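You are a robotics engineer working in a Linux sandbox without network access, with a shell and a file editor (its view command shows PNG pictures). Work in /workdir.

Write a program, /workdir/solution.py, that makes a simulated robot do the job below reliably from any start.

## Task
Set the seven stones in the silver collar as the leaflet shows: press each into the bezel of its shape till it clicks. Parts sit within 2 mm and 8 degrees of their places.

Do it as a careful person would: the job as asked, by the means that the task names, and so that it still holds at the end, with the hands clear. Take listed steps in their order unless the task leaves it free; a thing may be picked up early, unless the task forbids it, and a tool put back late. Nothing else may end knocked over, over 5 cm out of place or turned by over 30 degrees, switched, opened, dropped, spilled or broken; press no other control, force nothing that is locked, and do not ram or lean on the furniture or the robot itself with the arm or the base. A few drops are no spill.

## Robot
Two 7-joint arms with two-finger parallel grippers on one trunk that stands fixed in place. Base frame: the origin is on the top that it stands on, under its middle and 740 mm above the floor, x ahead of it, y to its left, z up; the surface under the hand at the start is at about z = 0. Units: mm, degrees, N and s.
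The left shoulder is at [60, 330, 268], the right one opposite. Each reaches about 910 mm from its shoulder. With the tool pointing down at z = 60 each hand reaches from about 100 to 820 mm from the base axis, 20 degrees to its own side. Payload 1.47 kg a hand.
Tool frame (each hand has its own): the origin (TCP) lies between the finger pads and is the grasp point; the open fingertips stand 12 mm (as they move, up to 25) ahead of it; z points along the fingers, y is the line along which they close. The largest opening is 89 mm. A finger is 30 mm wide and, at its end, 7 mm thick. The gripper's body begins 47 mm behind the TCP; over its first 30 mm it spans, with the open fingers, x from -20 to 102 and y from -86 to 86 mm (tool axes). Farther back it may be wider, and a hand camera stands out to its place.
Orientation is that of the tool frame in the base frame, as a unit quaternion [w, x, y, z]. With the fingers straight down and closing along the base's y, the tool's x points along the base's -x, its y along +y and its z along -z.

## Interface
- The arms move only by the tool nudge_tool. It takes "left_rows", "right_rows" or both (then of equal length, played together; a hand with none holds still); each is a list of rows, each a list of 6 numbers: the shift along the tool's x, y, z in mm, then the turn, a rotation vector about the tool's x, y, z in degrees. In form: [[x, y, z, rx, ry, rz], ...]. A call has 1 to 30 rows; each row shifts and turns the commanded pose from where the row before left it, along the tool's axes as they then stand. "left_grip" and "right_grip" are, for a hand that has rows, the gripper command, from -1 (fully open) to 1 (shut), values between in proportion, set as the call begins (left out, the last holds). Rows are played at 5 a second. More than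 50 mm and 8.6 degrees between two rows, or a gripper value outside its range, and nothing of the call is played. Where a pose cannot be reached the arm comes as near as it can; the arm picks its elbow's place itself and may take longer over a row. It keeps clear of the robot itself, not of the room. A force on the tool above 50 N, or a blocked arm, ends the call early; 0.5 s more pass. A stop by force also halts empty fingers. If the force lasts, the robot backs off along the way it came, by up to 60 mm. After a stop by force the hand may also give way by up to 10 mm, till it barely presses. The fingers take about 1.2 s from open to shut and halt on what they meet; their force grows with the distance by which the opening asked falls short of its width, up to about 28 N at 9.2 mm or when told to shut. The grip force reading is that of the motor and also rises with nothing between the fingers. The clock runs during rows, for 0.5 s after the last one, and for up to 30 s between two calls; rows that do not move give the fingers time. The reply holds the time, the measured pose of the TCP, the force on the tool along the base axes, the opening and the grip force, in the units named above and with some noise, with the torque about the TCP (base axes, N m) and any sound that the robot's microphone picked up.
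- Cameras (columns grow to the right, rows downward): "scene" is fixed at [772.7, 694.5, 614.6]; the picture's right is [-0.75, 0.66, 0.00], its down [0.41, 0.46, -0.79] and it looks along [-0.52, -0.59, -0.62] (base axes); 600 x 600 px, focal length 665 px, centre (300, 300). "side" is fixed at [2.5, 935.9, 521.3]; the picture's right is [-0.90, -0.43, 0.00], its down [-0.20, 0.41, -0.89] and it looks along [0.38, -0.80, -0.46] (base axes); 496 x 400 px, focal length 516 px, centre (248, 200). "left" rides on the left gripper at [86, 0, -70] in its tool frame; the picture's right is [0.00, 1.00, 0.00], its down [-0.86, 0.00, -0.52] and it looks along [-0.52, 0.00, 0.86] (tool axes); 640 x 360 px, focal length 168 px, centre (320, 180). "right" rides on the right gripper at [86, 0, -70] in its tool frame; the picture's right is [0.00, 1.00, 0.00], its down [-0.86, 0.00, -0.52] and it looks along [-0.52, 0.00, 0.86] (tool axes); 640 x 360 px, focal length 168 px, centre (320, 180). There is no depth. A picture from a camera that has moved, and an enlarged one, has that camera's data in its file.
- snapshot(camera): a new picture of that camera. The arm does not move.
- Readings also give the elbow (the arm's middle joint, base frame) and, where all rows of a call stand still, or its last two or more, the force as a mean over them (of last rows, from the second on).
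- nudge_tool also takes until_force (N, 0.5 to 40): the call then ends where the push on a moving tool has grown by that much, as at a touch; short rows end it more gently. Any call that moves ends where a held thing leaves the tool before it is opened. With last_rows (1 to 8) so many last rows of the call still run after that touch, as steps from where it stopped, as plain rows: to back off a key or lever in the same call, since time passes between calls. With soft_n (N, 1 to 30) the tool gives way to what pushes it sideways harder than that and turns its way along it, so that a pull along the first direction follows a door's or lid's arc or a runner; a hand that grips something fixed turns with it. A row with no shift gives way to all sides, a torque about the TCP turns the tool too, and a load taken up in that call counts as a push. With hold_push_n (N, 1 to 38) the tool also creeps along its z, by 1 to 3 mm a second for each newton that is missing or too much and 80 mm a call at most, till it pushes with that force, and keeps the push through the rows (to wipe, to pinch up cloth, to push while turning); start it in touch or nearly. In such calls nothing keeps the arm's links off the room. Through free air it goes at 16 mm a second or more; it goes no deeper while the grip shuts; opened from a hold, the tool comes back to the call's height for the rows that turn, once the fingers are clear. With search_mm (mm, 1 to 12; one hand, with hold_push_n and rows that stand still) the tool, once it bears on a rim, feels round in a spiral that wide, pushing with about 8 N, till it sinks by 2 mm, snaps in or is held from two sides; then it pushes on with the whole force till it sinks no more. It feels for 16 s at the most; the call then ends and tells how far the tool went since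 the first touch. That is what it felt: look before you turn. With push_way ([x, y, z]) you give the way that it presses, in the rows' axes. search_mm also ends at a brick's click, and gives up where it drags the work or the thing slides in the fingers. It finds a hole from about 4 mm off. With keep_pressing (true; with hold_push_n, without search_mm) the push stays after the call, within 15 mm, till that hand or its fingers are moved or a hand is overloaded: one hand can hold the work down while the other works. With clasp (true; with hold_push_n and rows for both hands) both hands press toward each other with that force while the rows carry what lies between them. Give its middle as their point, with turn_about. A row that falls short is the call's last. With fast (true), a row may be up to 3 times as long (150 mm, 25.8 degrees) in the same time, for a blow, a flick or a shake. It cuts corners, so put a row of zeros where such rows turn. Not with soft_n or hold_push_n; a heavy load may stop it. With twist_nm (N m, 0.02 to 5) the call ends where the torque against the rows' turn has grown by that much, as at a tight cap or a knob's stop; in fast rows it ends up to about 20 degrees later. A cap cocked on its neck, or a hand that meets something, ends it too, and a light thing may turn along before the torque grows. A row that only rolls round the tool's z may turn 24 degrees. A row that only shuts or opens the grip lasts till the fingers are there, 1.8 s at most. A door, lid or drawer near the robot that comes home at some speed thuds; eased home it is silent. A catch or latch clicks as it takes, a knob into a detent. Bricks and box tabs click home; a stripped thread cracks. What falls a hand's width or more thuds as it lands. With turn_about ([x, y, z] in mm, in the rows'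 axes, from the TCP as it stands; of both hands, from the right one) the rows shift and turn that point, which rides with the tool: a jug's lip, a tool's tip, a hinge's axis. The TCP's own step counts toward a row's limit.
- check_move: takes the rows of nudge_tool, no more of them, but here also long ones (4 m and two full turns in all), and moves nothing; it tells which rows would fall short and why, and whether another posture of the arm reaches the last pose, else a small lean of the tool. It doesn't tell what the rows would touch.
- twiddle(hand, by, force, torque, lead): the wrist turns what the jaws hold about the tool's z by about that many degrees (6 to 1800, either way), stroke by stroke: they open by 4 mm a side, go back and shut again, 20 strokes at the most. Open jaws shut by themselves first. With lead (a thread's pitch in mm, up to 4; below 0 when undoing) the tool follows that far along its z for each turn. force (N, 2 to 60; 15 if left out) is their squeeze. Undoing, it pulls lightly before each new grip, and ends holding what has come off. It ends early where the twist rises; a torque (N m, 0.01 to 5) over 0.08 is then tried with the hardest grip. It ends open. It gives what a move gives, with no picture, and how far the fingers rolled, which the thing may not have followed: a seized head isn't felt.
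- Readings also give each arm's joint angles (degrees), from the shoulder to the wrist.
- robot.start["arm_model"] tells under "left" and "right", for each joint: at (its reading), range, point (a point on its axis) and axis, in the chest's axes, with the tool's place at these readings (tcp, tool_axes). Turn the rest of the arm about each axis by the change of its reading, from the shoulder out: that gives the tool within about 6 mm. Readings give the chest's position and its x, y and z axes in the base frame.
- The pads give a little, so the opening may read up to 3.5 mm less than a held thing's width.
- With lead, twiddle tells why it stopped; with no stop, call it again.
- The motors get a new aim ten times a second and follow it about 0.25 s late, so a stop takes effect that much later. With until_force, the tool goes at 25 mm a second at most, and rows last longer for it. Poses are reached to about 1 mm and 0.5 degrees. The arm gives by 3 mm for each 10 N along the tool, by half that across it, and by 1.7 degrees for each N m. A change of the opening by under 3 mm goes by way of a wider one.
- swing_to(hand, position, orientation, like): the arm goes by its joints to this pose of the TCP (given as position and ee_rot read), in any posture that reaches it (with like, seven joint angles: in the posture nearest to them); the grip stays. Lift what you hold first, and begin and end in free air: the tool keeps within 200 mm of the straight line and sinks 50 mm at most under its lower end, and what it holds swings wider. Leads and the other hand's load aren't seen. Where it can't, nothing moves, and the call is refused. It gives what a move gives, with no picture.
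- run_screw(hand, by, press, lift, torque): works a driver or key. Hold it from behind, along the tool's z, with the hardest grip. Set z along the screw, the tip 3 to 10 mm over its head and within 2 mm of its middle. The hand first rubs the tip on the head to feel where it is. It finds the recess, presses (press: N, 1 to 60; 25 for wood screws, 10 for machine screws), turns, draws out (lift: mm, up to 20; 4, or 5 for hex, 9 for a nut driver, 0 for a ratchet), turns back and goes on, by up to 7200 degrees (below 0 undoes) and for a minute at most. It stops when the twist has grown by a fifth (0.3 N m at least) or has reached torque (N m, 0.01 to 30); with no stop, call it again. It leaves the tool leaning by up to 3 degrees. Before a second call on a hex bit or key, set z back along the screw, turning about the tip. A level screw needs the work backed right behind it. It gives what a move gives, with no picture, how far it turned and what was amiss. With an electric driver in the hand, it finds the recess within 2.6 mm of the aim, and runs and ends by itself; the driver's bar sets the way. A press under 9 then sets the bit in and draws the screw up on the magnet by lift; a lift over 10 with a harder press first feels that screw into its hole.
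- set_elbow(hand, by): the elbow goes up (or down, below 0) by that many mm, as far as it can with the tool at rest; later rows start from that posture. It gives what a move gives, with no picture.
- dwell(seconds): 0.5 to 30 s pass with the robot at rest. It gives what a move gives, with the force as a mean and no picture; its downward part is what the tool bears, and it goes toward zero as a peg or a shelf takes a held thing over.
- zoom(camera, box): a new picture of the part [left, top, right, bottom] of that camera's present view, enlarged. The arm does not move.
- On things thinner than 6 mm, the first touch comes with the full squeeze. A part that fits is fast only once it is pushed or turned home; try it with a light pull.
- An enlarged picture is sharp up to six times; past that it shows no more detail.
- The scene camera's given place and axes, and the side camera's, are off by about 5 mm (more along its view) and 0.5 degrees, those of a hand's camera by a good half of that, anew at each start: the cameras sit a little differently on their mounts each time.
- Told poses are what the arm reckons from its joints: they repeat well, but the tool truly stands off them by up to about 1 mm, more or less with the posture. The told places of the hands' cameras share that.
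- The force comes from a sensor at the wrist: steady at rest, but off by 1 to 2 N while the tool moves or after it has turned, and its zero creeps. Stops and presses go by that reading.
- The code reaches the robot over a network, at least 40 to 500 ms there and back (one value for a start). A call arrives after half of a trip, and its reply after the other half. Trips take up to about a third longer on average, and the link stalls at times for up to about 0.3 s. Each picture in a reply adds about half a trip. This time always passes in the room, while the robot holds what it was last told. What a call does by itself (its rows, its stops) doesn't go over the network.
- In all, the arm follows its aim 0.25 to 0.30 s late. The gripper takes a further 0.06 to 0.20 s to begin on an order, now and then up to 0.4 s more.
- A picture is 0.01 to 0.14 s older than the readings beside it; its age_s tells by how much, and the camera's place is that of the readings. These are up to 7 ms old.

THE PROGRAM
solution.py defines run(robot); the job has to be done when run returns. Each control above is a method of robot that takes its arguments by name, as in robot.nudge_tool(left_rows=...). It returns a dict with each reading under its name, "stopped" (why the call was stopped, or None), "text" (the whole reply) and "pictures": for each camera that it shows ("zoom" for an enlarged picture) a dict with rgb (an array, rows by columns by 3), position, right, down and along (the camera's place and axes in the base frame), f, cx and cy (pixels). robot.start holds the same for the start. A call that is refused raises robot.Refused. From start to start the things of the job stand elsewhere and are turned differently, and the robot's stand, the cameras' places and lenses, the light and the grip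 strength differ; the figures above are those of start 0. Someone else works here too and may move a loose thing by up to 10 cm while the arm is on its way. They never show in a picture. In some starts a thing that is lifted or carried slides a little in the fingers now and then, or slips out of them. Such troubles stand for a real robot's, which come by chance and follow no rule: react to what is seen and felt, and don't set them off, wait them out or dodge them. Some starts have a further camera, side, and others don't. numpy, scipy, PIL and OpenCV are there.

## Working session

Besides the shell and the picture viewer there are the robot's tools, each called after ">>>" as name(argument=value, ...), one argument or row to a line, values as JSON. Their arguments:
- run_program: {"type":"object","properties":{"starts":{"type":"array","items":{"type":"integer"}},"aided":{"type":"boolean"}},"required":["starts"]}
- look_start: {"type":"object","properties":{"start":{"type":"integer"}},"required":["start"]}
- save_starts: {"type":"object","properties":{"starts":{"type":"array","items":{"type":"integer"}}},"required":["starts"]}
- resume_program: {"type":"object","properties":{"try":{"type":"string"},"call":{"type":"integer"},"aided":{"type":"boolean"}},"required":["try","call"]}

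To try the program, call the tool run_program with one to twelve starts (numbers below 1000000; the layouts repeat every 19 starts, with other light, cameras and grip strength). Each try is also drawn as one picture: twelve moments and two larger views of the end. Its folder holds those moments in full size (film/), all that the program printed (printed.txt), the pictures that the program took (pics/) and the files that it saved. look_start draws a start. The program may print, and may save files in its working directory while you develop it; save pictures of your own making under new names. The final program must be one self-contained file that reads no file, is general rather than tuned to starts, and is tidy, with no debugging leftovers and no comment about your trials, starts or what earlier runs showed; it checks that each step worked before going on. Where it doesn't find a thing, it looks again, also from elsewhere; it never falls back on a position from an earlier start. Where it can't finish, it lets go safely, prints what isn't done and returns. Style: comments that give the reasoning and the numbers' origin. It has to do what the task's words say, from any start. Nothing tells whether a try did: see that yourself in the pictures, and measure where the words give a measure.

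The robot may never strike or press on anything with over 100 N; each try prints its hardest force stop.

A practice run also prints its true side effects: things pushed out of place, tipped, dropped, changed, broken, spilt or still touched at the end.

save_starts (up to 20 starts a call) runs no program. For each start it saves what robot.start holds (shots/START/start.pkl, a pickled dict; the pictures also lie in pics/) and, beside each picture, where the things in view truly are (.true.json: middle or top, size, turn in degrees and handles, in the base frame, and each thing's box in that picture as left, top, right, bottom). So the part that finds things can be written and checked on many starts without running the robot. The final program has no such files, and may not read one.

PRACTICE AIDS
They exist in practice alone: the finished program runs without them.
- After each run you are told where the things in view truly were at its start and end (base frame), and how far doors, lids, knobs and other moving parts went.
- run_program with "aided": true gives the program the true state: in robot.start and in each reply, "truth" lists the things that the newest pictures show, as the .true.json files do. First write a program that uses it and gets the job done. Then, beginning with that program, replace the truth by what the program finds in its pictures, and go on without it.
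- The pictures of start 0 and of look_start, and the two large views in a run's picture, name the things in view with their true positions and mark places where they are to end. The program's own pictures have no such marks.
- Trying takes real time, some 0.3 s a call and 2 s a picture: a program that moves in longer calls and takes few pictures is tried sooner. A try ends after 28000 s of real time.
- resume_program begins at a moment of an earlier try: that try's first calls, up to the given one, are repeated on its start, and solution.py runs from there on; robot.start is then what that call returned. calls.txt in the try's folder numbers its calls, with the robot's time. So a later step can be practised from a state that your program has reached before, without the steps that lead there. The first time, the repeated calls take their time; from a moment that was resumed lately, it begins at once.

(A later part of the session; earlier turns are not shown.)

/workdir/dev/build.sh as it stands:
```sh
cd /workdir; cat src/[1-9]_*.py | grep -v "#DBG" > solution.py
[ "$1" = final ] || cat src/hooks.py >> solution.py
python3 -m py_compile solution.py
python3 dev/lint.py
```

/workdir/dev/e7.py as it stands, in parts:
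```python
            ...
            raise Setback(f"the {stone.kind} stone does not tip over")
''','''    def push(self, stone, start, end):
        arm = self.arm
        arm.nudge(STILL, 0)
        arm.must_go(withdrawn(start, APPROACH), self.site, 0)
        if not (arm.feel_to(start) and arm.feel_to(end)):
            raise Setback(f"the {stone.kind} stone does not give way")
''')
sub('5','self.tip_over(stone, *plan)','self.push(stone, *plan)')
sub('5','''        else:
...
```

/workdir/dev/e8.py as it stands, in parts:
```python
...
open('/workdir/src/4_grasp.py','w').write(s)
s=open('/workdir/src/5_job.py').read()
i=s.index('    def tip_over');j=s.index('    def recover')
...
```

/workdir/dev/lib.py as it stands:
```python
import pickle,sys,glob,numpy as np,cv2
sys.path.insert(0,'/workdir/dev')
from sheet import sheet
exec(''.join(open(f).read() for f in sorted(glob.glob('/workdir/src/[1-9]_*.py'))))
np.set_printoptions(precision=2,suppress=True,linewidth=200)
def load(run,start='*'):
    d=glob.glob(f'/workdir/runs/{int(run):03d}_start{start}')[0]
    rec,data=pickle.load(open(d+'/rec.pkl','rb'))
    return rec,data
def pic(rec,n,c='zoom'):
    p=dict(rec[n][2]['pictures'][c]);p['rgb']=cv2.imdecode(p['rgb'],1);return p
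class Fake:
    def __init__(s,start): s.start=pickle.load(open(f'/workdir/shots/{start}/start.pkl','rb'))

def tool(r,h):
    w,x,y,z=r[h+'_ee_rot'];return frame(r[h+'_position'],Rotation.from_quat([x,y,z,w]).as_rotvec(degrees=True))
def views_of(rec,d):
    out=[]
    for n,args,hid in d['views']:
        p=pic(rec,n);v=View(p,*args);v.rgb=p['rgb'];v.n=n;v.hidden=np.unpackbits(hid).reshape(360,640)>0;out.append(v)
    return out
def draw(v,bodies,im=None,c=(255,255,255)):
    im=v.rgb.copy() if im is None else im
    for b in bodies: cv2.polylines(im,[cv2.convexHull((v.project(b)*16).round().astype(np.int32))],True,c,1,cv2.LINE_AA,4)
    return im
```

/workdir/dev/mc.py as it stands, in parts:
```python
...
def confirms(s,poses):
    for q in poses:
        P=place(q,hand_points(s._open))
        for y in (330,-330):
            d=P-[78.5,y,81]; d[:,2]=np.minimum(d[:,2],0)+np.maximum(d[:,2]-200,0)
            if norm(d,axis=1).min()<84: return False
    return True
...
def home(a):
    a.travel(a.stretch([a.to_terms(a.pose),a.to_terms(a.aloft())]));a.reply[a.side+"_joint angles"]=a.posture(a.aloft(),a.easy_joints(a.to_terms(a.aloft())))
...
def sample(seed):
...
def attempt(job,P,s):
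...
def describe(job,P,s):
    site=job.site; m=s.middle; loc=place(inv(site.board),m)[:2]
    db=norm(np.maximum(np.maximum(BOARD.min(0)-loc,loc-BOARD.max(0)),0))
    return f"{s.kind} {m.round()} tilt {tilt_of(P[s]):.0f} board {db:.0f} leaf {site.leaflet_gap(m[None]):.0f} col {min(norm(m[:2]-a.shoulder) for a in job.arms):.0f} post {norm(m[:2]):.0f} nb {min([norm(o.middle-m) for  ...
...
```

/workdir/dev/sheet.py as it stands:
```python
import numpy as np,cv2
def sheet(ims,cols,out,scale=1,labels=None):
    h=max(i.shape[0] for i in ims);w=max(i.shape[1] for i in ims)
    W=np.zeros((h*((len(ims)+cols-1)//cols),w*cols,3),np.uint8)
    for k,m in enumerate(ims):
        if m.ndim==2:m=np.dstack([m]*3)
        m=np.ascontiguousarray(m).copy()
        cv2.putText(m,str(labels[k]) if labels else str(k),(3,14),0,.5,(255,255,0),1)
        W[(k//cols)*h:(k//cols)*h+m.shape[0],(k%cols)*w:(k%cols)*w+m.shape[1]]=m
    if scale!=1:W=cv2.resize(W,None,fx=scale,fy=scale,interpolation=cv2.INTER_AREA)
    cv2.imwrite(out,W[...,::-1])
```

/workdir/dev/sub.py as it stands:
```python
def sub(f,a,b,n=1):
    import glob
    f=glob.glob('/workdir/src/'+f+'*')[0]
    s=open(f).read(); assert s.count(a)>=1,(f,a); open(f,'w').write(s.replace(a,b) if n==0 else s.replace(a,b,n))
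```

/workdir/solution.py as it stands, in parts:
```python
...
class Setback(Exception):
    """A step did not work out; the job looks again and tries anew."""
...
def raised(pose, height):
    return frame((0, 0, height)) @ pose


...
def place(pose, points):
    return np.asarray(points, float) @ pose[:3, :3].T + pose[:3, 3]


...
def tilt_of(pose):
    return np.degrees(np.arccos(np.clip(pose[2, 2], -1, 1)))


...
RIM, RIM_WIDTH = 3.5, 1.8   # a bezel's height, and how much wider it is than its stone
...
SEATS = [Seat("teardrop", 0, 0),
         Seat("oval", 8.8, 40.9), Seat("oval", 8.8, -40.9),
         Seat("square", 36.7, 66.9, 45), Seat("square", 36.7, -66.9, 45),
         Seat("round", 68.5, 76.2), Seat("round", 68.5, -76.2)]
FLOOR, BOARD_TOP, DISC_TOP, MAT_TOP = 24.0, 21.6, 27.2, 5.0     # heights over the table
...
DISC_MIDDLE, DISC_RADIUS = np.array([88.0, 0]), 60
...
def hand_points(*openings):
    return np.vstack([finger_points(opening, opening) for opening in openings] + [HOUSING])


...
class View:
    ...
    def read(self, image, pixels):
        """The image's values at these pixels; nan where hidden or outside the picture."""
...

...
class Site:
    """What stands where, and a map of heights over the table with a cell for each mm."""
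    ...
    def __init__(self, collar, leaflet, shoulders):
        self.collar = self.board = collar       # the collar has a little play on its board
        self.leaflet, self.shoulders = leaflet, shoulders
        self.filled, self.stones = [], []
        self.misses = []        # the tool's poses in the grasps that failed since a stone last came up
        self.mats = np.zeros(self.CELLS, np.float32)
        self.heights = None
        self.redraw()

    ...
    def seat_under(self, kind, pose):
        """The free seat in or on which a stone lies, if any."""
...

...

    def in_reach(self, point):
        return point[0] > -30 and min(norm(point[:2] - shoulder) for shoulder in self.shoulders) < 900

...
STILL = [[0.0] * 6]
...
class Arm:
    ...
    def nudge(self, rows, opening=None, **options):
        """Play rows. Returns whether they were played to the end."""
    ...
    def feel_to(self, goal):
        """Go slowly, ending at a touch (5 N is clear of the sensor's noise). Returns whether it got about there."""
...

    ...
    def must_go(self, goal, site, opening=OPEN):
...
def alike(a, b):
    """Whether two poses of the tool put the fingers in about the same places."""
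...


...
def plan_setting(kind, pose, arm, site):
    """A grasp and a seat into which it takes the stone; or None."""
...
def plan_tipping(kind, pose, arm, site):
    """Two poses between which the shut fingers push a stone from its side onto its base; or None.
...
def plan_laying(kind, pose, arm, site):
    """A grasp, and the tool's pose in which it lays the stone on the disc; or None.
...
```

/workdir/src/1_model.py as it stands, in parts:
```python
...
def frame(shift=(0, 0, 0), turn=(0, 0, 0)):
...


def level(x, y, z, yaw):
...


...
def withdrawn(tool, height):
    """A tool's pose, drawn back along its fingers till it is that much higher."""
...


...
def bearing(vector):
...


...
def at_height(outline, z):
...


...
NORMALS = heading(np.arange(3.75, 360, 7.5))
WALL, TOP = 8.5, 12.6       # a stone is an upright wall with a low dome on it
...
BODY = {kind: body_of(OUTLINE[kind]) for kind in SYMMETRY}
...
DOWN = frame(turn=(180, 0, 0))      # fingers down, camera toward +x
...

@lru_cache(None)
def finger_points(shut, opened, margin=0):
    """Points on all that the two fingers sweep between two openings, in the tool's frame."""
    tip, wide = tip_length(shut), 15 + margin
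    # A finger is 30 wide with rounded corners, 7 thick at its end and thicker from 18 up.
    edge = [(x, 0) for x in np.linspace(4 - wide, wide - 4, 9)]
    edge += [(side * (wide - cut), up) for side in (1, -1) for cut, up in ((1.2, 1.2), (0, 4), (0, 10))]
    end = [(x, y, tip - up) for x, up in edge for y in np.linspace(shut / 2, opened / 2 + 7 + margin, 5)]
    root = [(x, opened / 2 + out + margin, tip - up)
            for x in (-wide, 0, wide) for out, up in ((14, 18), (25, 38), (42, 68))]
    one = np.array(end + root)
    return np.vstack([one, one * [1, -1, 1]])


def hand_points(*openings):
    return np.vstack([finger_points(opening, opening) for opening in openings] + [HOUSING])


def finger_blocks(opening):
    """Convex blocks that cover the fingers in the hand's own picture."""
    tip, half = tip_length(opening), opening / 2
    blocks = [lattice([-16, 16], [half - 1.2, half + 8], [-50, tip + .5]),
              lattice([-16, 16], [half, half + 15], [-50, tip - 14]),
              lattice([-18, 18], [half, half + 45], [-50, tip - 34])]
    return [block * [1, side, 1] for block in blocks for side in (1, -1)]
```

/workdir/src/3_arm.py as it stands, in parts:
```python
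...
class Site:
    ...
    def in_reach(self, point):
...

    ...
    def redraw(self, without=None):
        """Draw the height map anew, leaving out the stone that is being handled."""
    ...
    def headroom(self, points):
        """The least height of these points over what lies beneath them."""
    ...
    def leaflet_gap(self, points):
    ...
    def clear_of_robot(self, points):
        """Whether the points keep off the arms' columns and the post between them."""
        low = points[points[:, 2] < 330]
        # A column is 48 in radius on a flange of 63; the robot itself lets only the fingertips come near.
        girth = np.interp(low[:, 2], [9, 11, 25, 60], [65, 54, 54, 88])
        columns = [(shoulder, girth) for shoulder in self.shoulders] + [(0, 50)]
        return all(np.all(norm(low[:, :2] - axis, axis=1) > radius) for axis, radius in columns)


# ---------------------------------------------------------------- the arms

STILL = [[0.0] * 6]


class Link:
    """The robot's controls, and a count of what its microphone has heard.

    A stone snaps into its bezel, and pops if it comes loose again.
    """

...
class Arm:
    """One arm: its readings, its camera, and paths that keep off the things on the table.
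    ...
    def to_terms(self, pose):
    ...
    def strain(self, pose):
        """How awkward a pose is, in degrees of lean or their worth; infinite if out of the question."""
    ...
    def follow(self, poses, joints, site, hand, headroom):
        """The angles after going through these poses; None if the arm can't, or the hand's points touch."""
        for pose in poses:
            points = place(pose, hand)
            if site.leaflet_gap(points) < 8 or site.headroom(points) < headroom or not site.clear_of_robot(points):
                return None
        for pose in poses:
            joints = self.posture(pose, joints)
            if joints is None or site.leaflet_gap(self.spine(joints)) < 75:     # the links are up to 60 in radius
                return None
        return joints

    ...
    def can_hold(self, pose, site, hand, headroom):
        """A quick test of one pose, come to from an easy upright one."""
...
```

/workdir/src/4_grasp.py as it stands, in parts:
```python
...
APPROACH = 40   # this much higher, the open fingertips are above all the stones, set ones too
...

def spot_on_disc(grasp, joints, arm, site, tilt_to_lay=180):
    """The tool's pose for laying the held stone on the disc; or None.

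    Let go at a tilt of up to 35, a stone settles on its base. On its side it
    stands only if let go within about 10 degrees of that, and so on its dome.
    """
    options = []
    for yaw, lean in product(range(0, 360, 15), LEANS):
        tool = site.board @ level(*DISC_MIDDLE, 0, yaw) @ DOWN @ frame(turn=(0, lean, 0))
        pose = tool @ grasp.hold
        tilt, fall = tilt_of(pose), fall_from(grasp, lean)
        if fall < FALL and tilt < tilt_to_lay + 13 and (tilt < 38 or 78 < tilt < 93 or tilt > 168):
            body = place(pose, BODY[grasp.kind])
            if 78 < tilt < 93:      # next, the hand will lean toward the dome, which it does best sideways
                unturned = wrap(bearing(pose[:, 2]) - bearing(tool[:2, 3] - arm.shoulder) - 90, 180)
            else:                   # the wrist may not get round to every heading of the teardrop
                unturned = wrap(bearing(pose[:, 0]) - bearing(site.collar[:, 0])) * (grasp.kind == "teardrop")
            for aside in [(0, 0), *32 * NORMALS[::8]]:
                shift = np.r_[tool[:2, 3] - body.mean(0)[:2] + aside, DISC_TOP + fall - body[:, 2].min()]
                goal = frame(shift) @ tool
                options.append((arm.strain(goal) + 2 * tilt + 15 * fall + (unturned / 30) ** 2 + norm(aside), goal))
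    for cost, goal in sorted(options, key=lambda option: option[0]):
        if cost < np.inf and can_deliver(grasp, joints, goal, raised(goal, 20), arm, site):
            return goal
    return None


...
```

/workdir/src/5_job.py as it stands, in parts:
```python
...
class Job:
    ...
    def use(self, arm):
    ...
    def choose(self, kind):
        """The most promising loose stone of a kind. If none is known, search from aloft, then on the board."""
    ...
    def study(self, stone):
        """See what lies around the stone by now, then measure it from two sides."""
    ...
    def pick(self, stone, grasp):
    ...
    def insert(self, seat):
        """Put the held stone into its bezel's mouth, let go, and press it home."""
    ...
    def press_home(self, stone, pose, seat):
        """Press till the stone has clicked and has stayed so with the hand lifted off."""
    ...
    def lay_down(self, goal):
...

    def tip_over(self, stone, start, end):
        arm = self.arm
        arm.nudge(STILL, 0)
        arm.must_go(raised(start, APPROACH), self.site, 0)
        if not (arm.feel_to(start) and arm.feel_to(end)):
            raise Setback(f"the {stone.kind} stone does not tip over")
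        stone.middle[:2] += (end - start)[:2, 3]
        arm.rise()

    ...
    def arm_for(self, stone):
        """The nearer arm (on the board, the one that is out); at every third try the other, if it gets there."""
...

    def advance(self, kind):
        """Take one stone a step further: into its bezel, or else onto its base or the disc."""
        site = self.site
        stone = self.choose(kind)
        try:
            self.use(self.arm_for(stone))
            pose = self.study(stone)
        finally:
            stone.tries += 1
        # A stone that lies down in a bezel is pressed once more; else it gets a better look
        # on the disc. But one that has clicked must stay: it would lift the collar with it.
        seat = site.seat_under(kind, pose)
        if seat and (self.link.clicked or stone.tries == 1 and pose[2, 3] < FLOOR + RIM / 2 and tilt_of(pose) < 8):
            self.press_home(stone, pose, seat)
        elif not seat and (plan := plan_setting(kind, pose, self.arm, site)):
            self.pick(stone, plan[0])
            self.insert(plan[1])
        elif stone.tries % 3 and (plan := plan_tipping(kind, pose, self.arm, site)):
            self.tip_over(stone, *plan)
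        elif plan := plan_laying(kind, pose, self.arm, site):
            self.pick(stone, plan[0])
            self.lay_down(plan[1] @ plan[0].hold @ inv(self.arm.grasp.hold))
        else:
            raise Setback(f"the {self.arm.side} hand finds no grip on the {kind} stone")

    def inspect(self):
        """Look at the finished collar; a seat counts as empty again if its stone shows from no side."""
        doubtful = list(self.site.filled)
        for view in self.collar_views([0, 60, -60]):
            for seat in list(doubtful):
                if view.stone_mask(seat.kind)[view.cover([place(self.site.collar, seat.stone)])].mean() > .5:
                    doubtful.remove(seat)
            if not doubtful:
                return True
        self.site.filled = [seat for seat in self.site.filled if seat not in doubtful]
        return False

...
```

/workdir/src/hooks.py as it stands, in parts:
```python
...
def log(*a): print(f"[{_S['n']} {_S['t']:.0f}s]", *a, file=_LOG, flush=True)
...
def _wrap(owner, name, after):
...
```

>>> run_program(
  starts=[1,2016],
  aided=true,
)

```text
start 1: the program ran to its end; ended at 56 s after 112 calls; force stops 0; side effects: none; picture: runs/041_start1/film.png
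truly, at the start (base frame, mm): teardrop stone middle [237.0, -420.0, 6.0], turned -162.0 degrees; oval stone middle [343.0, 257.0, 6.0], turned -119.0 degrees; oval stone middle [403.0, -244.0, 6.0], turned 134.0 degrees; square stone middle [115.0, 240.0, 6.0], turned 159.0 degrees; square stone middle [56.0, -173.0, 6.0], turned 52.0 degrees; round stone middle [233.0, 219.0, 11.0], turned -56.0 degrees; round stone middle [315.0, 176.0, 9.0], turned 34.0 degrees; leaflet middle [494.0, 77.0, 133.0], turned -85.0 degrees; silver collar middle [263.0, -30.0, 25.0], turned -90.0 degrees; beige stone mat middle [240.0, -265.0, 3.0], turned -90.0 degrees
truly, at the end (base frame, mm): teardrop stone middle [237.0, -420.0, 6.0], turned -162.0 degrees; oval stone middle [343.0, 257.0, 6.0], turned -119.0 degrees; oval stone middle [403.0, -244.0, 6.0], turned 134.0 degrees; square stone middle [115.0, 240.0, 6.0], turned 159.0 degrees; square stone middle [56.0, -173.0, 6.0], turned 52.0 degrees; round stone middle [233.0, 219.0, 11.0], turned -56.0 degrees; round stone middle [315.0, 176.0, 9.0], turned 34.0 degrees; beige stone mat middle [240.0, -265.0, 3.0], turned -90.0 degrees; beige stone mat middle [240.0, 205.0, 3.0], turned -90.0 degrees; leaflet middle [494.0, 77.0, 133.0], turned -85.0 degrees
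[ 59.9 330. ]
left -110 2 90 50 ('2', " the arm would meet the robot's body; ", '34.0')
left -110 12 90 50 ('2', " the arm would meet the robot's body; ", '34.0')
left -110 2 0 40 ('2', " the arm would meet the robot's body; ", '58.0')
left -110 2 0 25 ('2', " the arm would meet the robot's body; ", '58.0')
left -110 30 0 40 ('2', " the arm would meet the robot's body; ", '58.0')
left -110 2 90 40 ('2', " the arm would meet the robot's body; ", '34.0')
[  59.9 -330. ]
right 110 2 -90 50 ('2', " the arm would meet the robot's body; ", '34.0')
right 110 12 -90 50 ('2', " the arm would meet the robot's body; ", '34.0')
right 110 2 0 40 ('2', " the arm would meet the robot's body; ", '59.0')
right 110 2 0 25 ('2', " the arm would meet the robot's body; ", '59.0')
right 110 30 0 40 ('2', " the arm would meet the robot's body; ", '59.0')
right 110 2 -90 40 ('2', " the arm would meet the robot's body; ", '34.0')

start 2016: the program ran to its end; ended at 50 s after 111 calls; force stops 0; side effects: none; picture: runs/041_start2016/film.png
truly, at the start (base frame, mm): teardrop stone middle [201.0, -63.0, 11.0], turned -12.0 degrees; oval stone middle [104.0, 192.0, 6.0], turned -17.0 degrees; oval stone middle [285.0, -149.0, 10.0], turned 52.0 degrees; square stone middle [153.0, 237.0, 6.0], turned -55.0 degrees; square stone middle [265.0, -96.0, 10.0], turned 33.0 degrees; round stone middle [157.0, 329.0, 6.0], turned 81.0 degrees; round stone middle [189.0, 169.0, 6.0], turned 112.0 degrees; leaflet middle [580.0, 189.0, 133.0], turned -90.0 degrees; silver collar middle [313.0, 120.0, 25.0], turned -90.0 degrees; beige stone mat middle [290.0, 355.0, 3.0], turned -90.0 degrees; beige stone mat middle [193.0, -120.0, 3.0], turned -58.0 degrees
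truly, at the end (base frame, mm): teardrop stone middle [201.0, -63.0, 11.0], turned -12.0 degrees; oval stone middle [104.0, 192.0, 6.0], turned -17.0 degrees; oval stone middle [285.0, -149.0, 10.0], turned 52.0 degrees; square stone middle [153.0, 237.0, 6.0], turned -55.0 degrees; square stone middle [265.0, -96.0, 10.0], turned 33.0 degrees; round stone middle [157.0, 329.0, 6.0], turned 81.0 degrees; round stone middle [189.0, 169.0, 6.0], turned 112.0 degrees; beige stone mat middle [290.0, 355.0, 3.0], turned -90.0 degrees; leaflet middle [580.0, 189.0, 133.0], turned -90.0 degrees
[ 59.868 330.124]
left -110 2 90 50 ('2', " the arm would meet the robot's body; ", '37.0')
left -110 12 90 50 ('2', " the arm would meet the robot's body; ", '37.0')
left -110 2 0 40 ('2', " the arm would meet the robot's body; ", '58.0')
left -110 2 0 25 ('2', " the arm would meet the robot's body; ", '58.0')
left -110 30 0 40 ('2', " the arm would meet the robot's body; ", '58.0')
left -110 2 90 40 ('2', " the arm would meet the robot's body; ", '37.0')
[  60.132 -329.876]
right 110 2 -90 50 ('2', " the arm would meet the robot's body; ", '34.0')
right 110 12 -90 50 ('2', " the arm would meet the robot's body; ", '34.0')
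right 110 2 0 40 ('2', " the arm would meet the robot's body; ", '58.0')
right 110 2 0 25 ('2', " the arm would meet the robot's body; ", '58.0')
right 110 30 0 40 ('2', " the arm would meet the robot's body; ", '58.0')
right 110 2 -90 40 ('2', " the arm would meet the robot's body; ", '34.0')
```

```bash
cd /workdir; cp dev/final_v2.py solution.py; cd dev; cat > t31.py <<'E'
from lib import *
from scipy.optimize import least_squares
for st in (1,2016):
  D=pickle.load(open(f'../runs/041_start{st}/probe.pkl','rb'))
  for side in ('left','right'):
    d=[x for x in D if x[0]==side]
    def res(p):
        out=[]
        for s,sh,swing,z,spin,lean,T in d:
            P=place(T,hand_points(0))-np.r_[sh+p[:2],p[2]]; P[:,2]=np.minimum(P[:,2],0)
            out.append(norm(P,axis=1).min()-p[3])
        return np.array(out)
    r=least_squares(res,[18,0,81,86],loss='soft_l1'); print(st,side,r.x,np.abs(r.fun).mean())
    if st==1 and side=='left':
        print(np.array([norm(x[6][:2,3]-x[1]) for x in d]).reshape(-1,6).round()); print(r.fun.reshape(-1,6).round())
E
python3 t31.py
```

```text
1 left [10.75  1.73 63.04 76.14] 2.2625114287482053
[[ 80.  92.  88.  86.  99.  87.]
 [ 89. 101.  99.  95. 108.  95.]
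 [ 92. 104. 100.  99. 112.  99.]
 [ 89. 101.  97.  96. 109.  96.]
 [ 81.  92.  88.  87. 100.  87.]
 [ 80.  92.  88.  86.  99.  86.]]
[[-4.  2. -2. -3. -3. -1.]
 [-0.  5.  2.  0.  0.  2.]
 [-1.  5.  0.  1.  1.  3.]
 [-2.  3. -1. -1. -1.  1.]
 [-6. -1. -5. -5. -5. -4.]
 [ 0.  6.  1.  1.  1.  2.]]
1 right [10.8  -0.92 62.65 76.23] 2.2522065163262415
2016 left [11.    2.48 63.49 76.32] 2.185049582925625
2016 right [10.08 -1.09 63.84 76.5 ] 2.138735679699807
```

```bash
cd /workdir/dev; sed -i 's/P=place(T,hand_points(0))-np.r_\[sh+p\[:2\],p\[2\]\]; /P=place(T,hand_points(0))-np.r_[sh,p[2]]; P[:,:2]=np.maximum(abs(P[:,:2])-p[:2],0); /; s/\[18,0,81,86\]/[18,1,81,86]/' t31.py; python3 t31.py
```

```text
1 left [18.5   0.24 61.08 69.8 ] 1.3122445075000668
[[ 80.  92.  88.  86.  99.  87.]
 [ 89. 101.  99.  95. 108.  95.]
 [ 92. 104. 100.  99. 112.  99.]
 [ 89. 101.  97.  96. 109.  96.]
 [ 81.  92.  88.  87. 100.  87.]
 [ 80.  92.  88.  86.  99.  86.]]
[[-2.  4. -0. -0. -0.  1.]
 [-2.  4.  1. -1. -1.  0.]
 [-2.  4. -1. -1. -0.  1.]
 [-2.  4. -1.  0.  0.  1.]
 [-1.  4. -0.  0.  1.  1.]
 [-2.  4. -0. -0. -0. -0.]]
1 right [18.95  0.03 61.38 69.77] 1.2183738645671554
2016 left [17.73 -0.2  61.88 70.76] 1.3239930119020318
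2016 right [18.47  0.9  61.71 69.1 ] 1.407482134469719
```

```bash
cd /workdir/dev; python3 - <<'E'
from sub import sub
sub('3','''        low = points[points[:, 2] < 330]
        # A column is 48 in radius on a flange of 63; the robot itself lets only the fingertips come near.
        girth = np.interp(low[:, 2], [9, 11, 25, 60], [65, 54, 54, 88])
        columns = [(shoulder, girth) for shoulder in self.shoulders] + [(0, 50)]
        return all(np.all(norm(low[:, :2] - axis, axis=1) > radius) for axis, radius in columns)
''','''        low = points[points[:, 2] < 330]
        clear = norm(low[:, :2], axis=1) > 50
        for shoulder in self.shoulders:
            x, y, z = (low - np.r_[shoulder, 0]).T
            clear &= (np.hypot(x, y) > 65) | (z > 10)       # a column's flange is 63 in radius and 9 high
            # check_move keeps the hand 69 from an upright strip, 37 wide, that begins 61 over the table.
            clear &= norm([np.maximum(abs(x) - 18.5, 0), y, np.maximum(61 - z, 0)], axis=0) > 69
        return clear.all()

    def is_clear(self, points, headroom, leaflet_gap=8):
        return self.headroom(points) >= headroom and self.leaflet_gap(points) > leaflet_gap and self.clear_of_robot(points)

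    def room_around(self, foot):
        """The share of a shallow funnel round a stone's foot that is clear for the fingers."""
        funnel = foot + np.vstack([at_height(radius * NORMALS[::3], radius / 4) for radius in (25, 45, 65)])
        return np.mean([self.in_reach(point) and self.is_clear(point[None], 0) for point in funnel])
''')
sub('3','''        for pose in poses:
            points = place(pose, hand)
            if site.leaflet_gap(points) < 8 or site.headroom(points) < headroom or not site.clear_of_robot(points):
                return None
''','''        if not all(site.is_clear(place(pose, hand), headroom) for pose in poses):
            return None
''')
sub('4','''def spot_on_disc(''','''@lru_cache(None)
def pushers():
    """Poses of the shut fingers for a push along x that begins at the origin, each with a cost:
    the less they reach to both sides of that line, the sooner a stone slides off them."""
    options = []
    for yaw, bank, pitch in product(range(0, 360, 90), range(-50, 51, 10), range(-30, 31, 15)):
        hand = frame(turn=(bank, pitch, 0)) @ level(0, 0, 0, yaw) @ DOWN
        x, y, z = place(hand, finger_points(0, 0)).T
        face = y[z < z.min() + WALL - 2]
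        for line in np.arange(face.min() - 2, face.max() + 3, 2):
            shift = (-x[z < z.min() + 25].max(), -line, -z.min())       # no stone stands higher than 25
            cover = min(line - face.min(), face.max() - line, 9)
            options.append((frame(shift) @ hand, .5 * abs(pitch) - 6 * cover))
    return options


def plan_pushing(kind, pose, arm, site):
    """Two poses between which the shut fingers push a hemmed-in stone toward more room; or None."""
    body = place(pose, BODY[kind])
    foot = np.r_[body.mean(0)[:2], body[:, 2].min()]
    core = .7 * body + .3 * body.mean(0)        # so that what the stone touches now does not count
    options = []
    for way, run in product(range(0, 360, 10), (50, 25)):
        lane = level(*foot, bearing(site.board[:, 0]) + way)
        ahead = lane[:3, 0]
        if (all(site.is_clear(core + part * run * ahead, 0, leaflet_gap=0) for part in (.4, .7, 1))
                and site.headroom(core + run * ahead) < 10):        # off a mat, but not off the board
            room = site.room_around(foot + run * ahead)
            behind = lane @ frame((((body - foot) @ ahead).min() - 4, 0, 2))
            options += [(cost - 200 * room - .3 * run, behind @ hand, (run + 4) * ahead) for hand, cost in pushers()]
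    hand, strokes = hand_points(0), []
    for cost, start, shift in options:
        poses = [withdrawn(start, APPROACH), *(frame(part * shift) @ start for part in (0, .5, 1))]
        if all(site.is_clear(place(tool, hand), 1) for tool in poses[::-1]):
            strokes.append((cost + arm.strain(start), poses))
    for cost, poses in sorted(strokes, key=lambda stroke: stroke[0]):
        if cost < np.inf and all(arm.can_hold(tool, site, hand, 1) for tool in poses) and arm.confirms(poses):
            return poses[1], poses[-1]
    return None


def spot_on_disc(''')
E
cat > mc2.py <<'E'
from mc import *
import mc
N=[0]
def cf(s,p): N[0]+=1; return all(s._site.clear_of_robot(place(q,hand_points(0))) for q in p)
Arm.confirms=cf
def one(seed):
    job,P,s,mode=sample(seed); site=job.site; Arm._site=site; out=[f"{seed} {describe(job,P,s)}"]
    for n in range(6):
        r=attempt(job,P,s)
        if not r.startswith('FAIL'): out.append(r); break
        for s.tries in (1,2):
            a=job.arm=job.arm_for(s); home(a); site.redraw(without=s); t=time.time(); N[0]=0
            pl=plan_pushing(s.kind,P[s],a,site)
            if pl: break
        else: out.append(f'NOPUSH {time.time()-t:.0f}s'); break
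        d=(pl[1]-pl[0])[:3,3]; d*=1-4/norm(d); P[s]=frame(d)@P[s]; s.middle=s.middle+d
        out.append(f"push {d[:2].round()} roll {a.to_terms(pl[0])[3:].round()} {time.time()-t:.0f}s")
    return ' > '.join(out)
if __name__=='__main__':
    from multiprocessing import Pool
    cv2.setNumThreads(1)
    with Pool() as pool:
        for r in pool.imap(one,map(int,sys.argv[1:])): print(r,flush=True)
E
export OMP_NUM_THREADS=1 OPENBLAS_NUM_THREADS=1; time timeout 560 python3 mc2.py $(grep FAIL mc0.txt | cut -d' ' -f1) | sed 's/  */ /g; s/\.\([] ]\)/\1/g'
```

```text
56 oval [290 113 15] tilt 90 board 12 leaf 244 col 316 post 311 nb 93 > push [-50 0] roll [-51 -0 0] 13s > tip
97 round [133 273 9] tilt 0 board 69 leaf 350 col 93 post 304 nb 999 > push [23 9] roll [76 12 48] 20s > lay
121 round [234 -0 9] tilt 90 board 15 leaf 262 col 373 post 234 nb 999 > push [-9 49] roll [-51 -0 0] 13s > tip
151 oval [143 295 9] tilt 0 board 221 leaf 439 col 90 post 328 nb 84 > push [38 32] roll [83 6 50] 19s > lay
188 oval [ 664 -127 9] tilt 0 board 13 leaf 17 col 637 post 676 nb 178 > NOPUSH 4s
207 oval [525 118 10] tilt 90 board 18 leaf 271 col 511 post 538 nb 59 > push [49 9] roll [-54 -0 0] 12s > tip
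211 round [126 295 9] tilt 0 board 85 leaf 357 col 75 post 320 nb 999 > push [19 16] roll [-87 12 51] 13s > push [ 0 -50] roll [85 5 50] 17s > lay
303 round [105 263 9] tilt 0 board 217 leaf 461 col 81 post 283 nb 999 > push [-38 -32] roll [77 11 49] 17s > lay
365 round [126 294 9] tilt 0 board 229 leaf 423 col 75 post 320 nb 999 > push [32 38] roll [-82 -7 50] 14s > lay
477 square [123 285 9] tilt 0 board 83 leaf 360 col 78 post 310 nb 56 > push [19 16] roll [-78 5 52] 12s > push [-9 23] roll [141 -13 48] 9s > NOPUSH 4s
482 square [155 321 9] tilt 0 board 239 leaf 404 col 96 post 357 nb 276 > lay
542 square [238 182 10] tilt 90 board 11 leaf 285 col 232 post 300 nb 219 > push [ 0 25] roll [45 -7 7] 9s > push [-47 -17] roll [-41 13 15] 7s > lay
569 round [ 37 260 9] tilt 0 board 266 leaf 524 col 74 post 263 nb 999 > push [ 43 -25] roll [-82 -7 49] 14s > lay
650 oval [205 -92 10] tilt 90 board 45 leaf 329 col 278 post 225 nb 26 > push [-32 -38] roll [-8 -0 0] 13s > lay
721 oval [128 272 9] tilt 0 board 210 leaf 443 col 90 post 301 nb 59 > lay
722 round [288 194 33] tilt 90 board 0 leaf 214 col 265 post 347 nb 999 > push [25 -4] roll [11 15 3] 8s > NOPUSH 1s
737 round [313 34 33] tilt 0 board 0 leaf 215 col 390 post 315 nb 999 > push [25 43] roll [ 4 38 33] 4s > set
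780 oval [372 214 9] tilt 0 board 113 leaf 16 col 333 post 429 nb 68 > push [-9 49] roll [-54 12 -16] 10s > lay
1008 square [131 289 9] tilt 0 board 189 leaf 249 col 82 post 317 nb 124 > push [32 38] roll [-79 -10 49] 15s > lay
1111 square [357 114 10] tilt 90 board 13 leaf 121 col 367 post 375 nb 91 > push [50 0] roll [-51 -0 0] 8s > push [25 0] roll [-56 -0 0] 10s > lay
1151 oval [398 -26 10] tilt 90 board 15 leaf 103 col 455 post 399 nb 238 > push [49 -9] roll [36 -0 -0] 13s > tip
1219 square [ 240 -126 10] tilt 90 board 9 leaf 259 col 272 post 271 nb 281 > push [ 0 -50] roll [-53 -0 0] 10s > lay
1231 round [238 77 9] tilt 90 board 11 leaf 291 col 310 post 250 nb 999 > push [ 0 50] roll [58 -0 -0] 11s > tip
1277 round [151 337 9] tilt 0 board 256 leaf 416 col 91 post 369 nb 321 > push [ 9 49] roll [-87 -3 50] 19s > lay
1330 oval [400 22 10] tilt 90 board 17 leaf 114 col 459 post 401 nb 179 > push [49 -9] roll [-55 -0 0] 11s > tip
1377 square [ 356 -176 10] tilt 90 board 15 leaf 117 col 334 post 397 nb 368 > push [49 -9] roll [51 -0 -0] 12s > tip
real	3m57.511s
user	7m41.624s
sys	0m0.537s
```

```bash
cd /workdir/dev; python3 - <<'E'
from sub import sub
sub('4','''            strokes.append((cost + arm.strain(start), poses))
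''','''            strokes.append((cost + arm.strain(start) + 40 * sum(alike(start, miss) for miss in site.misses), poses))
''')
sub('3',"# the tool's poses in the grasps that failed since a stone last came up","# the tool's poses in all grasps and pushes since a stone last came up")
sub('3','''    def in_reach(self, point):''','''    def neighbour_of(self, stone):
        """A loose stone that may be in the hand's way to this one and is not yet put aside on the disc."""
        disc = place(self.board, [*DISC_MIDDLE, 0])
        near = [other for other in self.stones if other is not stone
                and norm(other.middle - stone.middle) < 130 and norm(other.middle - disc) > DISC_RADIUS]
        return min(near, key=lambda other: (other.tries, norm(other.middle - stone.middle)), default=None)

    def in_reach(self, point):''')
sub('5','''    def tip_over(self, stone, start, end):
        arm = self.arm
        arm.nudge(STILL, 0)
        arm.must_go(raised(start, APPROACH), self.site, 0)
        if not (arm.feel_to(start) and arm.feel_to(end)):
            raise Setback(f"the {stone.kind} stone does not tip over")
''','''    def push(self, stone, start, end):
        arm = self.arm
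        self.site.misses.append(start)
        arm.nudge(STILL, 0)
        arm.must_go(withdrawn(start, APPROACH), self.site, 0)
        if not all(arm.feel_to(pose) for pose in (withdrawn(start, 5), start, end)):
            raise Setback(f"the {stone.kind} stone does not give way")
''')
s=open('/workdir/src/5_job.py').read()
a=s.index('    def advance(self, kind):'); b=s.index('    def inspect(self):')
s=s[:a]+'''    def handle(self, stone, due):
        """Take a stone a step further: into its bezel if it is due, or else onto its base,
        onto the disc or into the open. Returns False if the hand cannot get at it."""
        site, kind = self.site, stone.kind
        try:
            self.use(self.arm_for(stone))
            pose = self.study(stone)
        finally:
            stone.tries += 1
        # A stone that lies down in a bezel is pressed once more; else it gets a better look
        # on the disc. But one that has clicked must stay: it would lift the collar with it.
        seat = site.seat_under(kind, pose) if due else None
        if seat and (self.link.clicked or stone.tries == 1 and pose[2, 3] < FLOOR + RIM / 2 and tilt_of(pose) < 8):
            self.press_home(stone, pose, seat)
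        elif due and not seat and (plan := plan_setting(kind, pose, self.arm, site)):
            self.pick(stone, plan[0])
            self.insert(plan[1])
        elif stone.tries % 3 and (plan := plan_tipping(kind, pose, self.arm, site)):
            self.push(stone, *plan)
        elif plan := plan_laying(kind, pose, self.arm, site):
            self.pick(stone, plan[0])
            self.lay_down(plan[1] @ plan[0].hold @ inv(self.arm.grasp.hold))
        elif plan := plan_pushing(kind, pose, self.arm, site):
            self.push(stone, *plan)
        else:
            return False
        return True

    def advance(self, kind):
        stone = self.choose(kind)
        if not self.handle(stone, due=True):
            neighbour = self.site.neighbour_of(stone)
            if neighbour is None or not self.handle(neighbour, due=neighbour.kind == kind):
                raise Setback(f"the {self.arm.side} hand cannot get at the {kind} stone")

'''+s[b:]
open('/workdir/src/5_job.py','w').write(s)
h=open('/workdir/src/hooks.py').read()
h=h.replace('#MORE','''_wrap(None, 'plan_pushing', lambda r, k, p, arm, s: log('PLAN push', arm.side, r and (arm.to_terms(r[0]), (r[1] - r[0])[:2, 3]), 'cpu', _S['cpu']))
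_si = Site.__init__
def _sinit(s, *a):
    _si(s, *a); s.filled = [SEATS[i] for i in _FILLED]; s.redraw()
Site.__init__ = _sinit
_FILLED = []
#MORE''')
open('/workdir/src/hooks.py','w').write(h)
E
cd ..; bash dev/build.sh; echo "_FILLED=[0,2]" >> solution.py; sed -i 's/PLAN tip/PLAN tip|PLAN push/' dev/sp
```

```text
LONG 709         return self.headroom(points) >= headroom and self.le
```

>>> resume_program(
  try="038_start2016",
  call=186,
  aided=true,
)

```text
start 2016: the program ran to its end; ended at 1603 s after 5202 calls; force stops 0; side effects: none; picture: runs/042_start2016/film.png
truly, at the start (base frame, mm): teardrop stone middle [201.0, -63.0, 11.0], turned -12.0 degrees; oval stone middle [104.0, 192.0, 6.0], turned -17.0 degrees; oval stone middle [285.0, -149.0, 10.0], turned 52.0 degrees; square stone middle [153.0, 237.0, 6.0], turned -55.0 degrees; square stone middle [265.0, -96.0, 10.0], turned 33.0 degrees; round stone middle [157.0, 329.0, 6.0], turned 81.0 degrees; round stone middle [189.0, 169.0, 6.0], turned 112.0 degrees; leaflet middle [580.0, 189.0, 133.0], turned -90.0 degrees; silver collar middle [313.0, 120.0, 25.0], turned -90.0 degrees; beige stone mat middle [290.0, 355.0, 3.0], turned -90.0 degrees; beige stone mat middle [193.0, -120.0, 3.0], turned -58.0 degrees
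truly, at the end (base frame, mm): teardrop stone middle [245.0, 123.0, 31.0], turned -93.0 degrees; oval stone middle [116.0, 281.0, 6.0], turned -17.0 degrees; oval stone middle [258.0, 82.0, 31.0], turned 89.0 degrees; square stone middle [319.0, 147.0, 33.0], turned 13.0 degrees; square stone middle [265.0, -96.0, 10.0], turned 34.0 degrees; round stone middle [338.0, 119.0, 33.0], turned 51.0 degrees; round stone middle [189.0, 169.0, 6.0], turned 112.0 degrees; beige stone mat middle [290.0, 355.0, 3.0], turned -90.0 degrees
Trying again: the left hand cannot get at the oval stone.
Trying again: the left hand cannot get at the oval stone.
Trying again: the left hand cannot get at the oval stone.
Trying again: the left hand cannot get at the oval stone.
Trying again: the left hand cannot get at the oval stone.
Trying again: the left hand cannot get at the oval stone.
Trying again: the left hand cannot get at the oval stone.
Trying again: the left hand cannot get at the oval stone.
Trying again: the left hand cannot get at the oval stone.
Trying again: the left hand cannot get at the oval stone.
Trying again: the left hand cannot get at the oval stone.
Trying again: the left hand cannot get at the oval stone.
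Trying again: the left hand cannot get at the oval stone.
Trying again: the left hand cannot get at the oval stone.
Trying again: the left hand cannot get at the oval stone.
Trying again: the left hand cannot get at the oval stone.
Trying again: the left hand cannot get at the oval stone.
Trying again: the left hand cannot get at the oval stone.
Trying again: the left hand cannot get at the oval stone.
Trying again: the left hand cannot get at the oval stone.
Trying again: the left hand cannot get at the oval stone.
Trying again: the left hand cannot get at the oval stone.
Trying again: the left hand cannot get at the oval stone.
Not done: the next oval stone could not be set. Not set: oval, square, square, round, round.
```

```bash
cd /workdir/dev; ./sp 42 2016 | head -16; grep "check:" ../runs/042_start2016/log.txt | sed -E 's/^\[[^]]*\]//; s/and [0-9.]+ degrees.*//' | sort | uniq -c | sort -rn | head -14; grep "check:" ../runs/042_start2016/log.txt | tail -1
```

```text
[74] oval [116 280 6] yaw -106 tilt 3 | dyaw 0 T 0 
[74] PLAN lay left None 
[179] PLAN push left None 
[187] round [157 329 6 ] yaw 0 tilt 0 | dyaw 0 T 0 
[188] PLAN lay left w 18 open 28 tt 35, [102, 0, 29, -1, 0, 34], [353, -36, 57, 5, -3, 34] 
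[212] oval [116 280 6] yaw 71 tilt 3 | dyaw -2 T 0 
[212] PLAN lay left None 
[325] PLAN push left None 
[334] square [153 237 6 ] yaw 79 tilt 0 | dyaw 0 T 0 
[335] PLAN lay left w 20 open 30 tt 35, [134, -46, 29, -53, 28, 20], [323, -35, 57, 3, -2, 34] 
[356] oval [116 281 6 ] yaw 70 tilt 0 | dyaw -2 T 0 
[356] PLAN lay left None 
[540] PLAN push left None 
[540] !! left hand cannot get at the oval stone
[548] oval [116 280 6] yaw 73 tilt 3 | dyaw 0 T 0 
[548] PLAN lay left None 
    280    check: left hand would fall short: row 2, 3, 4 (row 2: the arm would meet the robot's body; short by 34.0 mm 
    251    check: left hand would fall short: row 2, 3, 4 (row 2: the arm would meet the robot's body; short by 39.0 mm 
    208    check: left hand would fall short: row 2, 3, 4 (row 2: the arm would meet the robot's body; short by 37.0 mm 
    195    check: left hand would fall short: row 2, 3, 4 (row 2: the arm would meet the robot's body; short by 42.0 mm 
    183    check: left hand would fall short: row 2, 3, 4 (row 2: the arm would meet the robot's body; short by 41.0 mm 
    170    check: left hand would fall short: row 2, 3, 4 (row 2: the arm would meet the robot's body; short by 36.0 mm 
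    154    check: left hand would fall short: row 2, 3, 4 (row 2: the arm would meet the robot's body; short by 53.0 mm 
    143    check: left hand would fall short: row 2, 3, 4 (row 2: the arm would meet the robot's body; short by 40.0 mm 
    135    check: left hand would fall short: row 2, 3, 4 (row 2: the arm would meet the robot's body; short by 31.0 mm 
    131    check: left hand would fall short: row 2, 3, 4 (row 2: the arm would meet the robot's body; short by 51.0 mm 
    128    check: left hand would fall short: row 2, 3, 4 (row 2: the arm would meet the robot's body; short by 35.0 mm 
    127    check: left hand would fall short: row 2, 3, 4 (row 2: the arm would meet the robot's body; short by 38.0 mm 
    117    check: left hand would fall short: row 2, 3, 4 (row 2: the arm would meet the robot's body; short by 29.0 mm 
    116    check: left hand would fall short: row 2, 3, 4 (row 2: the arm would meet the robot's body; short by 20.0 mm 
[5195 1561s]   check: left hand would fall short: row 2, 3, 4 (row 2: the arm would meet the robot's body; short by 54.0 mm and 0.0 degrees; no clear posture reaches the last pose from here)
```

```bash
cd /workdir/dev; python3 - <<'E'
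from sub import sub
sub('3','''        return self.headroom(points) >= headroom and self.leaflet_gap(points) > leaflet_gap and self.clear_of_robot(points)
''','''        return (self.headroom(points) >= headroom and self.leaflet_gap(points) > leaflet_gap
                and self.clear_of_robot(points))
''')
sub('5','''        elif plan := plan_pushing(kind, pose, self.arm, site):
            self.push(stone, *plan)
        else:
            return False
        return True
''','''        else:
            self.arm.nudge(STILL, 0)    # the robot checks a move with the fingers as they stand
            plan = plan_pushing(kind, pose, self.arm, site)
            if plan is None:
                return False
            self.push(stone, *plan)
        return True
''')
sub('4','''    for cost, poses in sorted(strokes, key=lambda stroke: stroke[0]):
        if cost < np.inf and all(arm.can_hold(tool, site, hand, 1) for tool in poses) and arm.confirms(poses):
            return poses[1], poses[-1]
    return None
''','''    in_reach = (poses for cost, poses in sorted(strokes, key=lambda stroke: stroke[0])
                if cost < np.inf and all(arm.can_hold(tool, site, hand, 1) for tool in poses))
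    return next(((poses[1], poses[-1]) for poses in islice(in_reach, 30) if arm.confirms(poses)), None)
''')
E
cd ..; bash dev/build.sh; echo "_FILLED=[0,2]" >> solution.py
```

```text
(no output)
```

>>> resume_program(
  try="038_start2016",
  call=186,
  aided=true,
)

```text
start 2016: the program ran to its end; ended at 1258 s after 696 calls; force stops 0; side effects: none; picture: runs/043_start2016/film.png
truly, at the start (base frame, mm): teardrop stone middle [201.0, -63.0, 11.0], turned -12.0 degrees; oval stone middle [104.0, 192.0, 6.0], turned -17.0 degrees; oval stone middle [285.0, -149.0, 10.0], turned 52.0 degrees; square stone middle [153.0, 237.0, 6.0], turned -55.0 degrees; square stone middle [265.0, -96.0, 10.0], turned 33.0 degrees; round stone middle [157.0, 329.0, 6.0], turned 81.0 degrees; round stone middle [189.0, 169.0, 6.0], turned 112.0 degrees; leaflet middle [580.0, 189.0, 133.0], turned -90.0 degrees; silver collar middle [313.0, 120.0, 25.0], turned -90.0 degrees; beige stone mat middle [290.0, 355.0, 3.0], turned -90.0 degrees; beige stone mat middle [193.0, -120.0, 3.0], turned -58.0 degrees
truly, at the end (base frame, mm): teardrop stone middle [245.0, 123.0, 31.0], turned -93.0 degrees; oval stone middle [122.0, 296.0, 6.0], turned 2.0 degrees; oval stone middle [258.0, 82.0, 31.0], turned 89.0 degrees; square stone middle [320.0, 147.0, 33.0], turned -77.0 degrees; square stone middle [265.0, -96.0, 10.0], turned 34.0 degrees; round stone middle [339.0, 120.0, 33.0], turned 65.0 degrees; round stone middle [189.0, 169.0, 6.0], turned 112.0 degrees; beige stone mat middle [290.0, 355.0, 3.0], turned -90.0 degrees
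Trying again: the oval stone does not give way.
Trying again: the oval stone does not give way.
Trying again: the oval stone does not give way.
Trying again: the oval stone does not give way.
Trying again: the oval stone does not give way.
Trying again: the oval stone is not where it was expected.
Trying again: the oval stone does not give way.
Trying again: the oval stone is not where it was expected.
Trying again: the left hand cannot get at the oval stone.
Trying again: the left hand cannot get at the oval stone.
Trying again: the left hand cannot get at the oval stone.
Trying again: the left hand cannot get at the oval stone.
Trying again: the left hand cannot get at the oval stone.
Trying again: the left hand cannot get at the oval stone.
Trying again: the left hand cannot get at the oval stone.
Trying again: the left hand cannot get at the oval stone.
Trying again: the oval stone does not give way.
Trying again: the left hand cannot get at the oval stone.
Trying again: the left hand cannot get at the oval stone.
Not done: the next oval stone could not be set. Not set: oval, square, square, round, round.
```

```bash
cd /workdir/dev; ./sp 43 2016 | head -50
```

```text
[74] oval [116 280 6] yaw 73 tilt 3 | dyaw 0 T 0 
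[74] PLAN lay left None 
[76] PLAN push left [ 86, -64, 23, -86, -2, 49], [25, 13] 
[92] oval [136 293 6 ] yaw 94 tilt 0 | dyaw -1 T 0 
[92] PLAN lay left None 
[94] PLAN push left [119, -37, 27, -44, -17, 38], [-4, 28 ] 
[99] !! oval stone does not give way
[107] oval [136 294 6 ] yaw 94 tilt 0 | dyaw -1 T 0 
[107] PLAN lay left None 
[109] PLAN push left [111, -45, 29, -56, 8, 41], [ 5, 28] 
[115] !! oval stone does not give way
[124] oval [138 299 6 ] yaw 95 tilt 0 | dyaw 0 T 0 
[124] PLAN lay left None 
[126] PLAN push left [114, -36, 28, 35, 13, 33 ], [ 0, 28] 
[133] !! oval stone does not give way
[143] oval [136 306 6 ] yaw 93 tilt 0 | dyaw -1 T 0 
[143] PLAN lay left None 
[144] PLAN push left None 
[152] round [156 329 6 ] yaw -4 tilt 0 | dyaw 0 T 0 
[152] PLAN lay left None 
[155] PLAN push left [100, 17, 27, -79, 7, 42], [ 25, -47] 
[170] oval [136 306 6 ] yaw 91 tilt 0 | dyaw -3 T 0 
[170] PLAN lay left None 
[174] PLAN push left [100, 7, 24, 80, -6, 51 ], [ 0, -28] 
[182] !! oval stone does not give way
[192] oval [134 304 6 ] yaw 92 tilt 0 | dyaw -2 T 0 
[192] PLAN lay left None 
[196] PLAN push left [111, -2, 27, 60, 6, 42], [-28, -45 ] 
[203] !! oval stone does not give way
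[269] oval [131 302 6] yaw -86 tilt 3 | dyaw 0 T 0 
[269] PLAN lay left None 
[274] PLAN push left [104, 0, 27, 68, 0, 42], [-10, -26] 
[284] !! oval stone is not where it was expected
[292] oval [129 300 6] yaw 92 tilt 3 | err [1 0 0] dyaw 0 T 0 
[292] PLAN lay left None 
[296] PLAN push left None 
[304] round [175 289 6 ] yaw 3 tilt 0 | dyaw 0 T 0 
[305] PLAN lay left w 18 open 28 tt 30, [124, -19, 30, 2, -1, 29], [351, -37, 57, 5, -2, 29] 
[328] oval [128 300 6 ] yaw 89 tilt 0 | dyaw -3 T 0 
[328] PLAN lay left None 
[335] PLAN push left [102, -1, 24, 69, 3, 52 ], [-10, -26] 
[342] !! oval stone does not give way
[351] oval [126 298 6 ] yaw 89 tilt 0 | dyaw -2 T 0 
[351] PLAN lay left None 
[355] PLAN push left [100, -2, 24, 70, 2, 52], [-10, -26] 
[367] !! oval stone is not where it was expected
[375] oval [126 298 6] yaw -86 tilt 3 | dyaw 1 T 0 
[375] PLAN lay left None 
[380] PLAN push left None 
[389] square [153 237 6 ] yaw 79 tilt 0 | dyaw 0 T 0 
```

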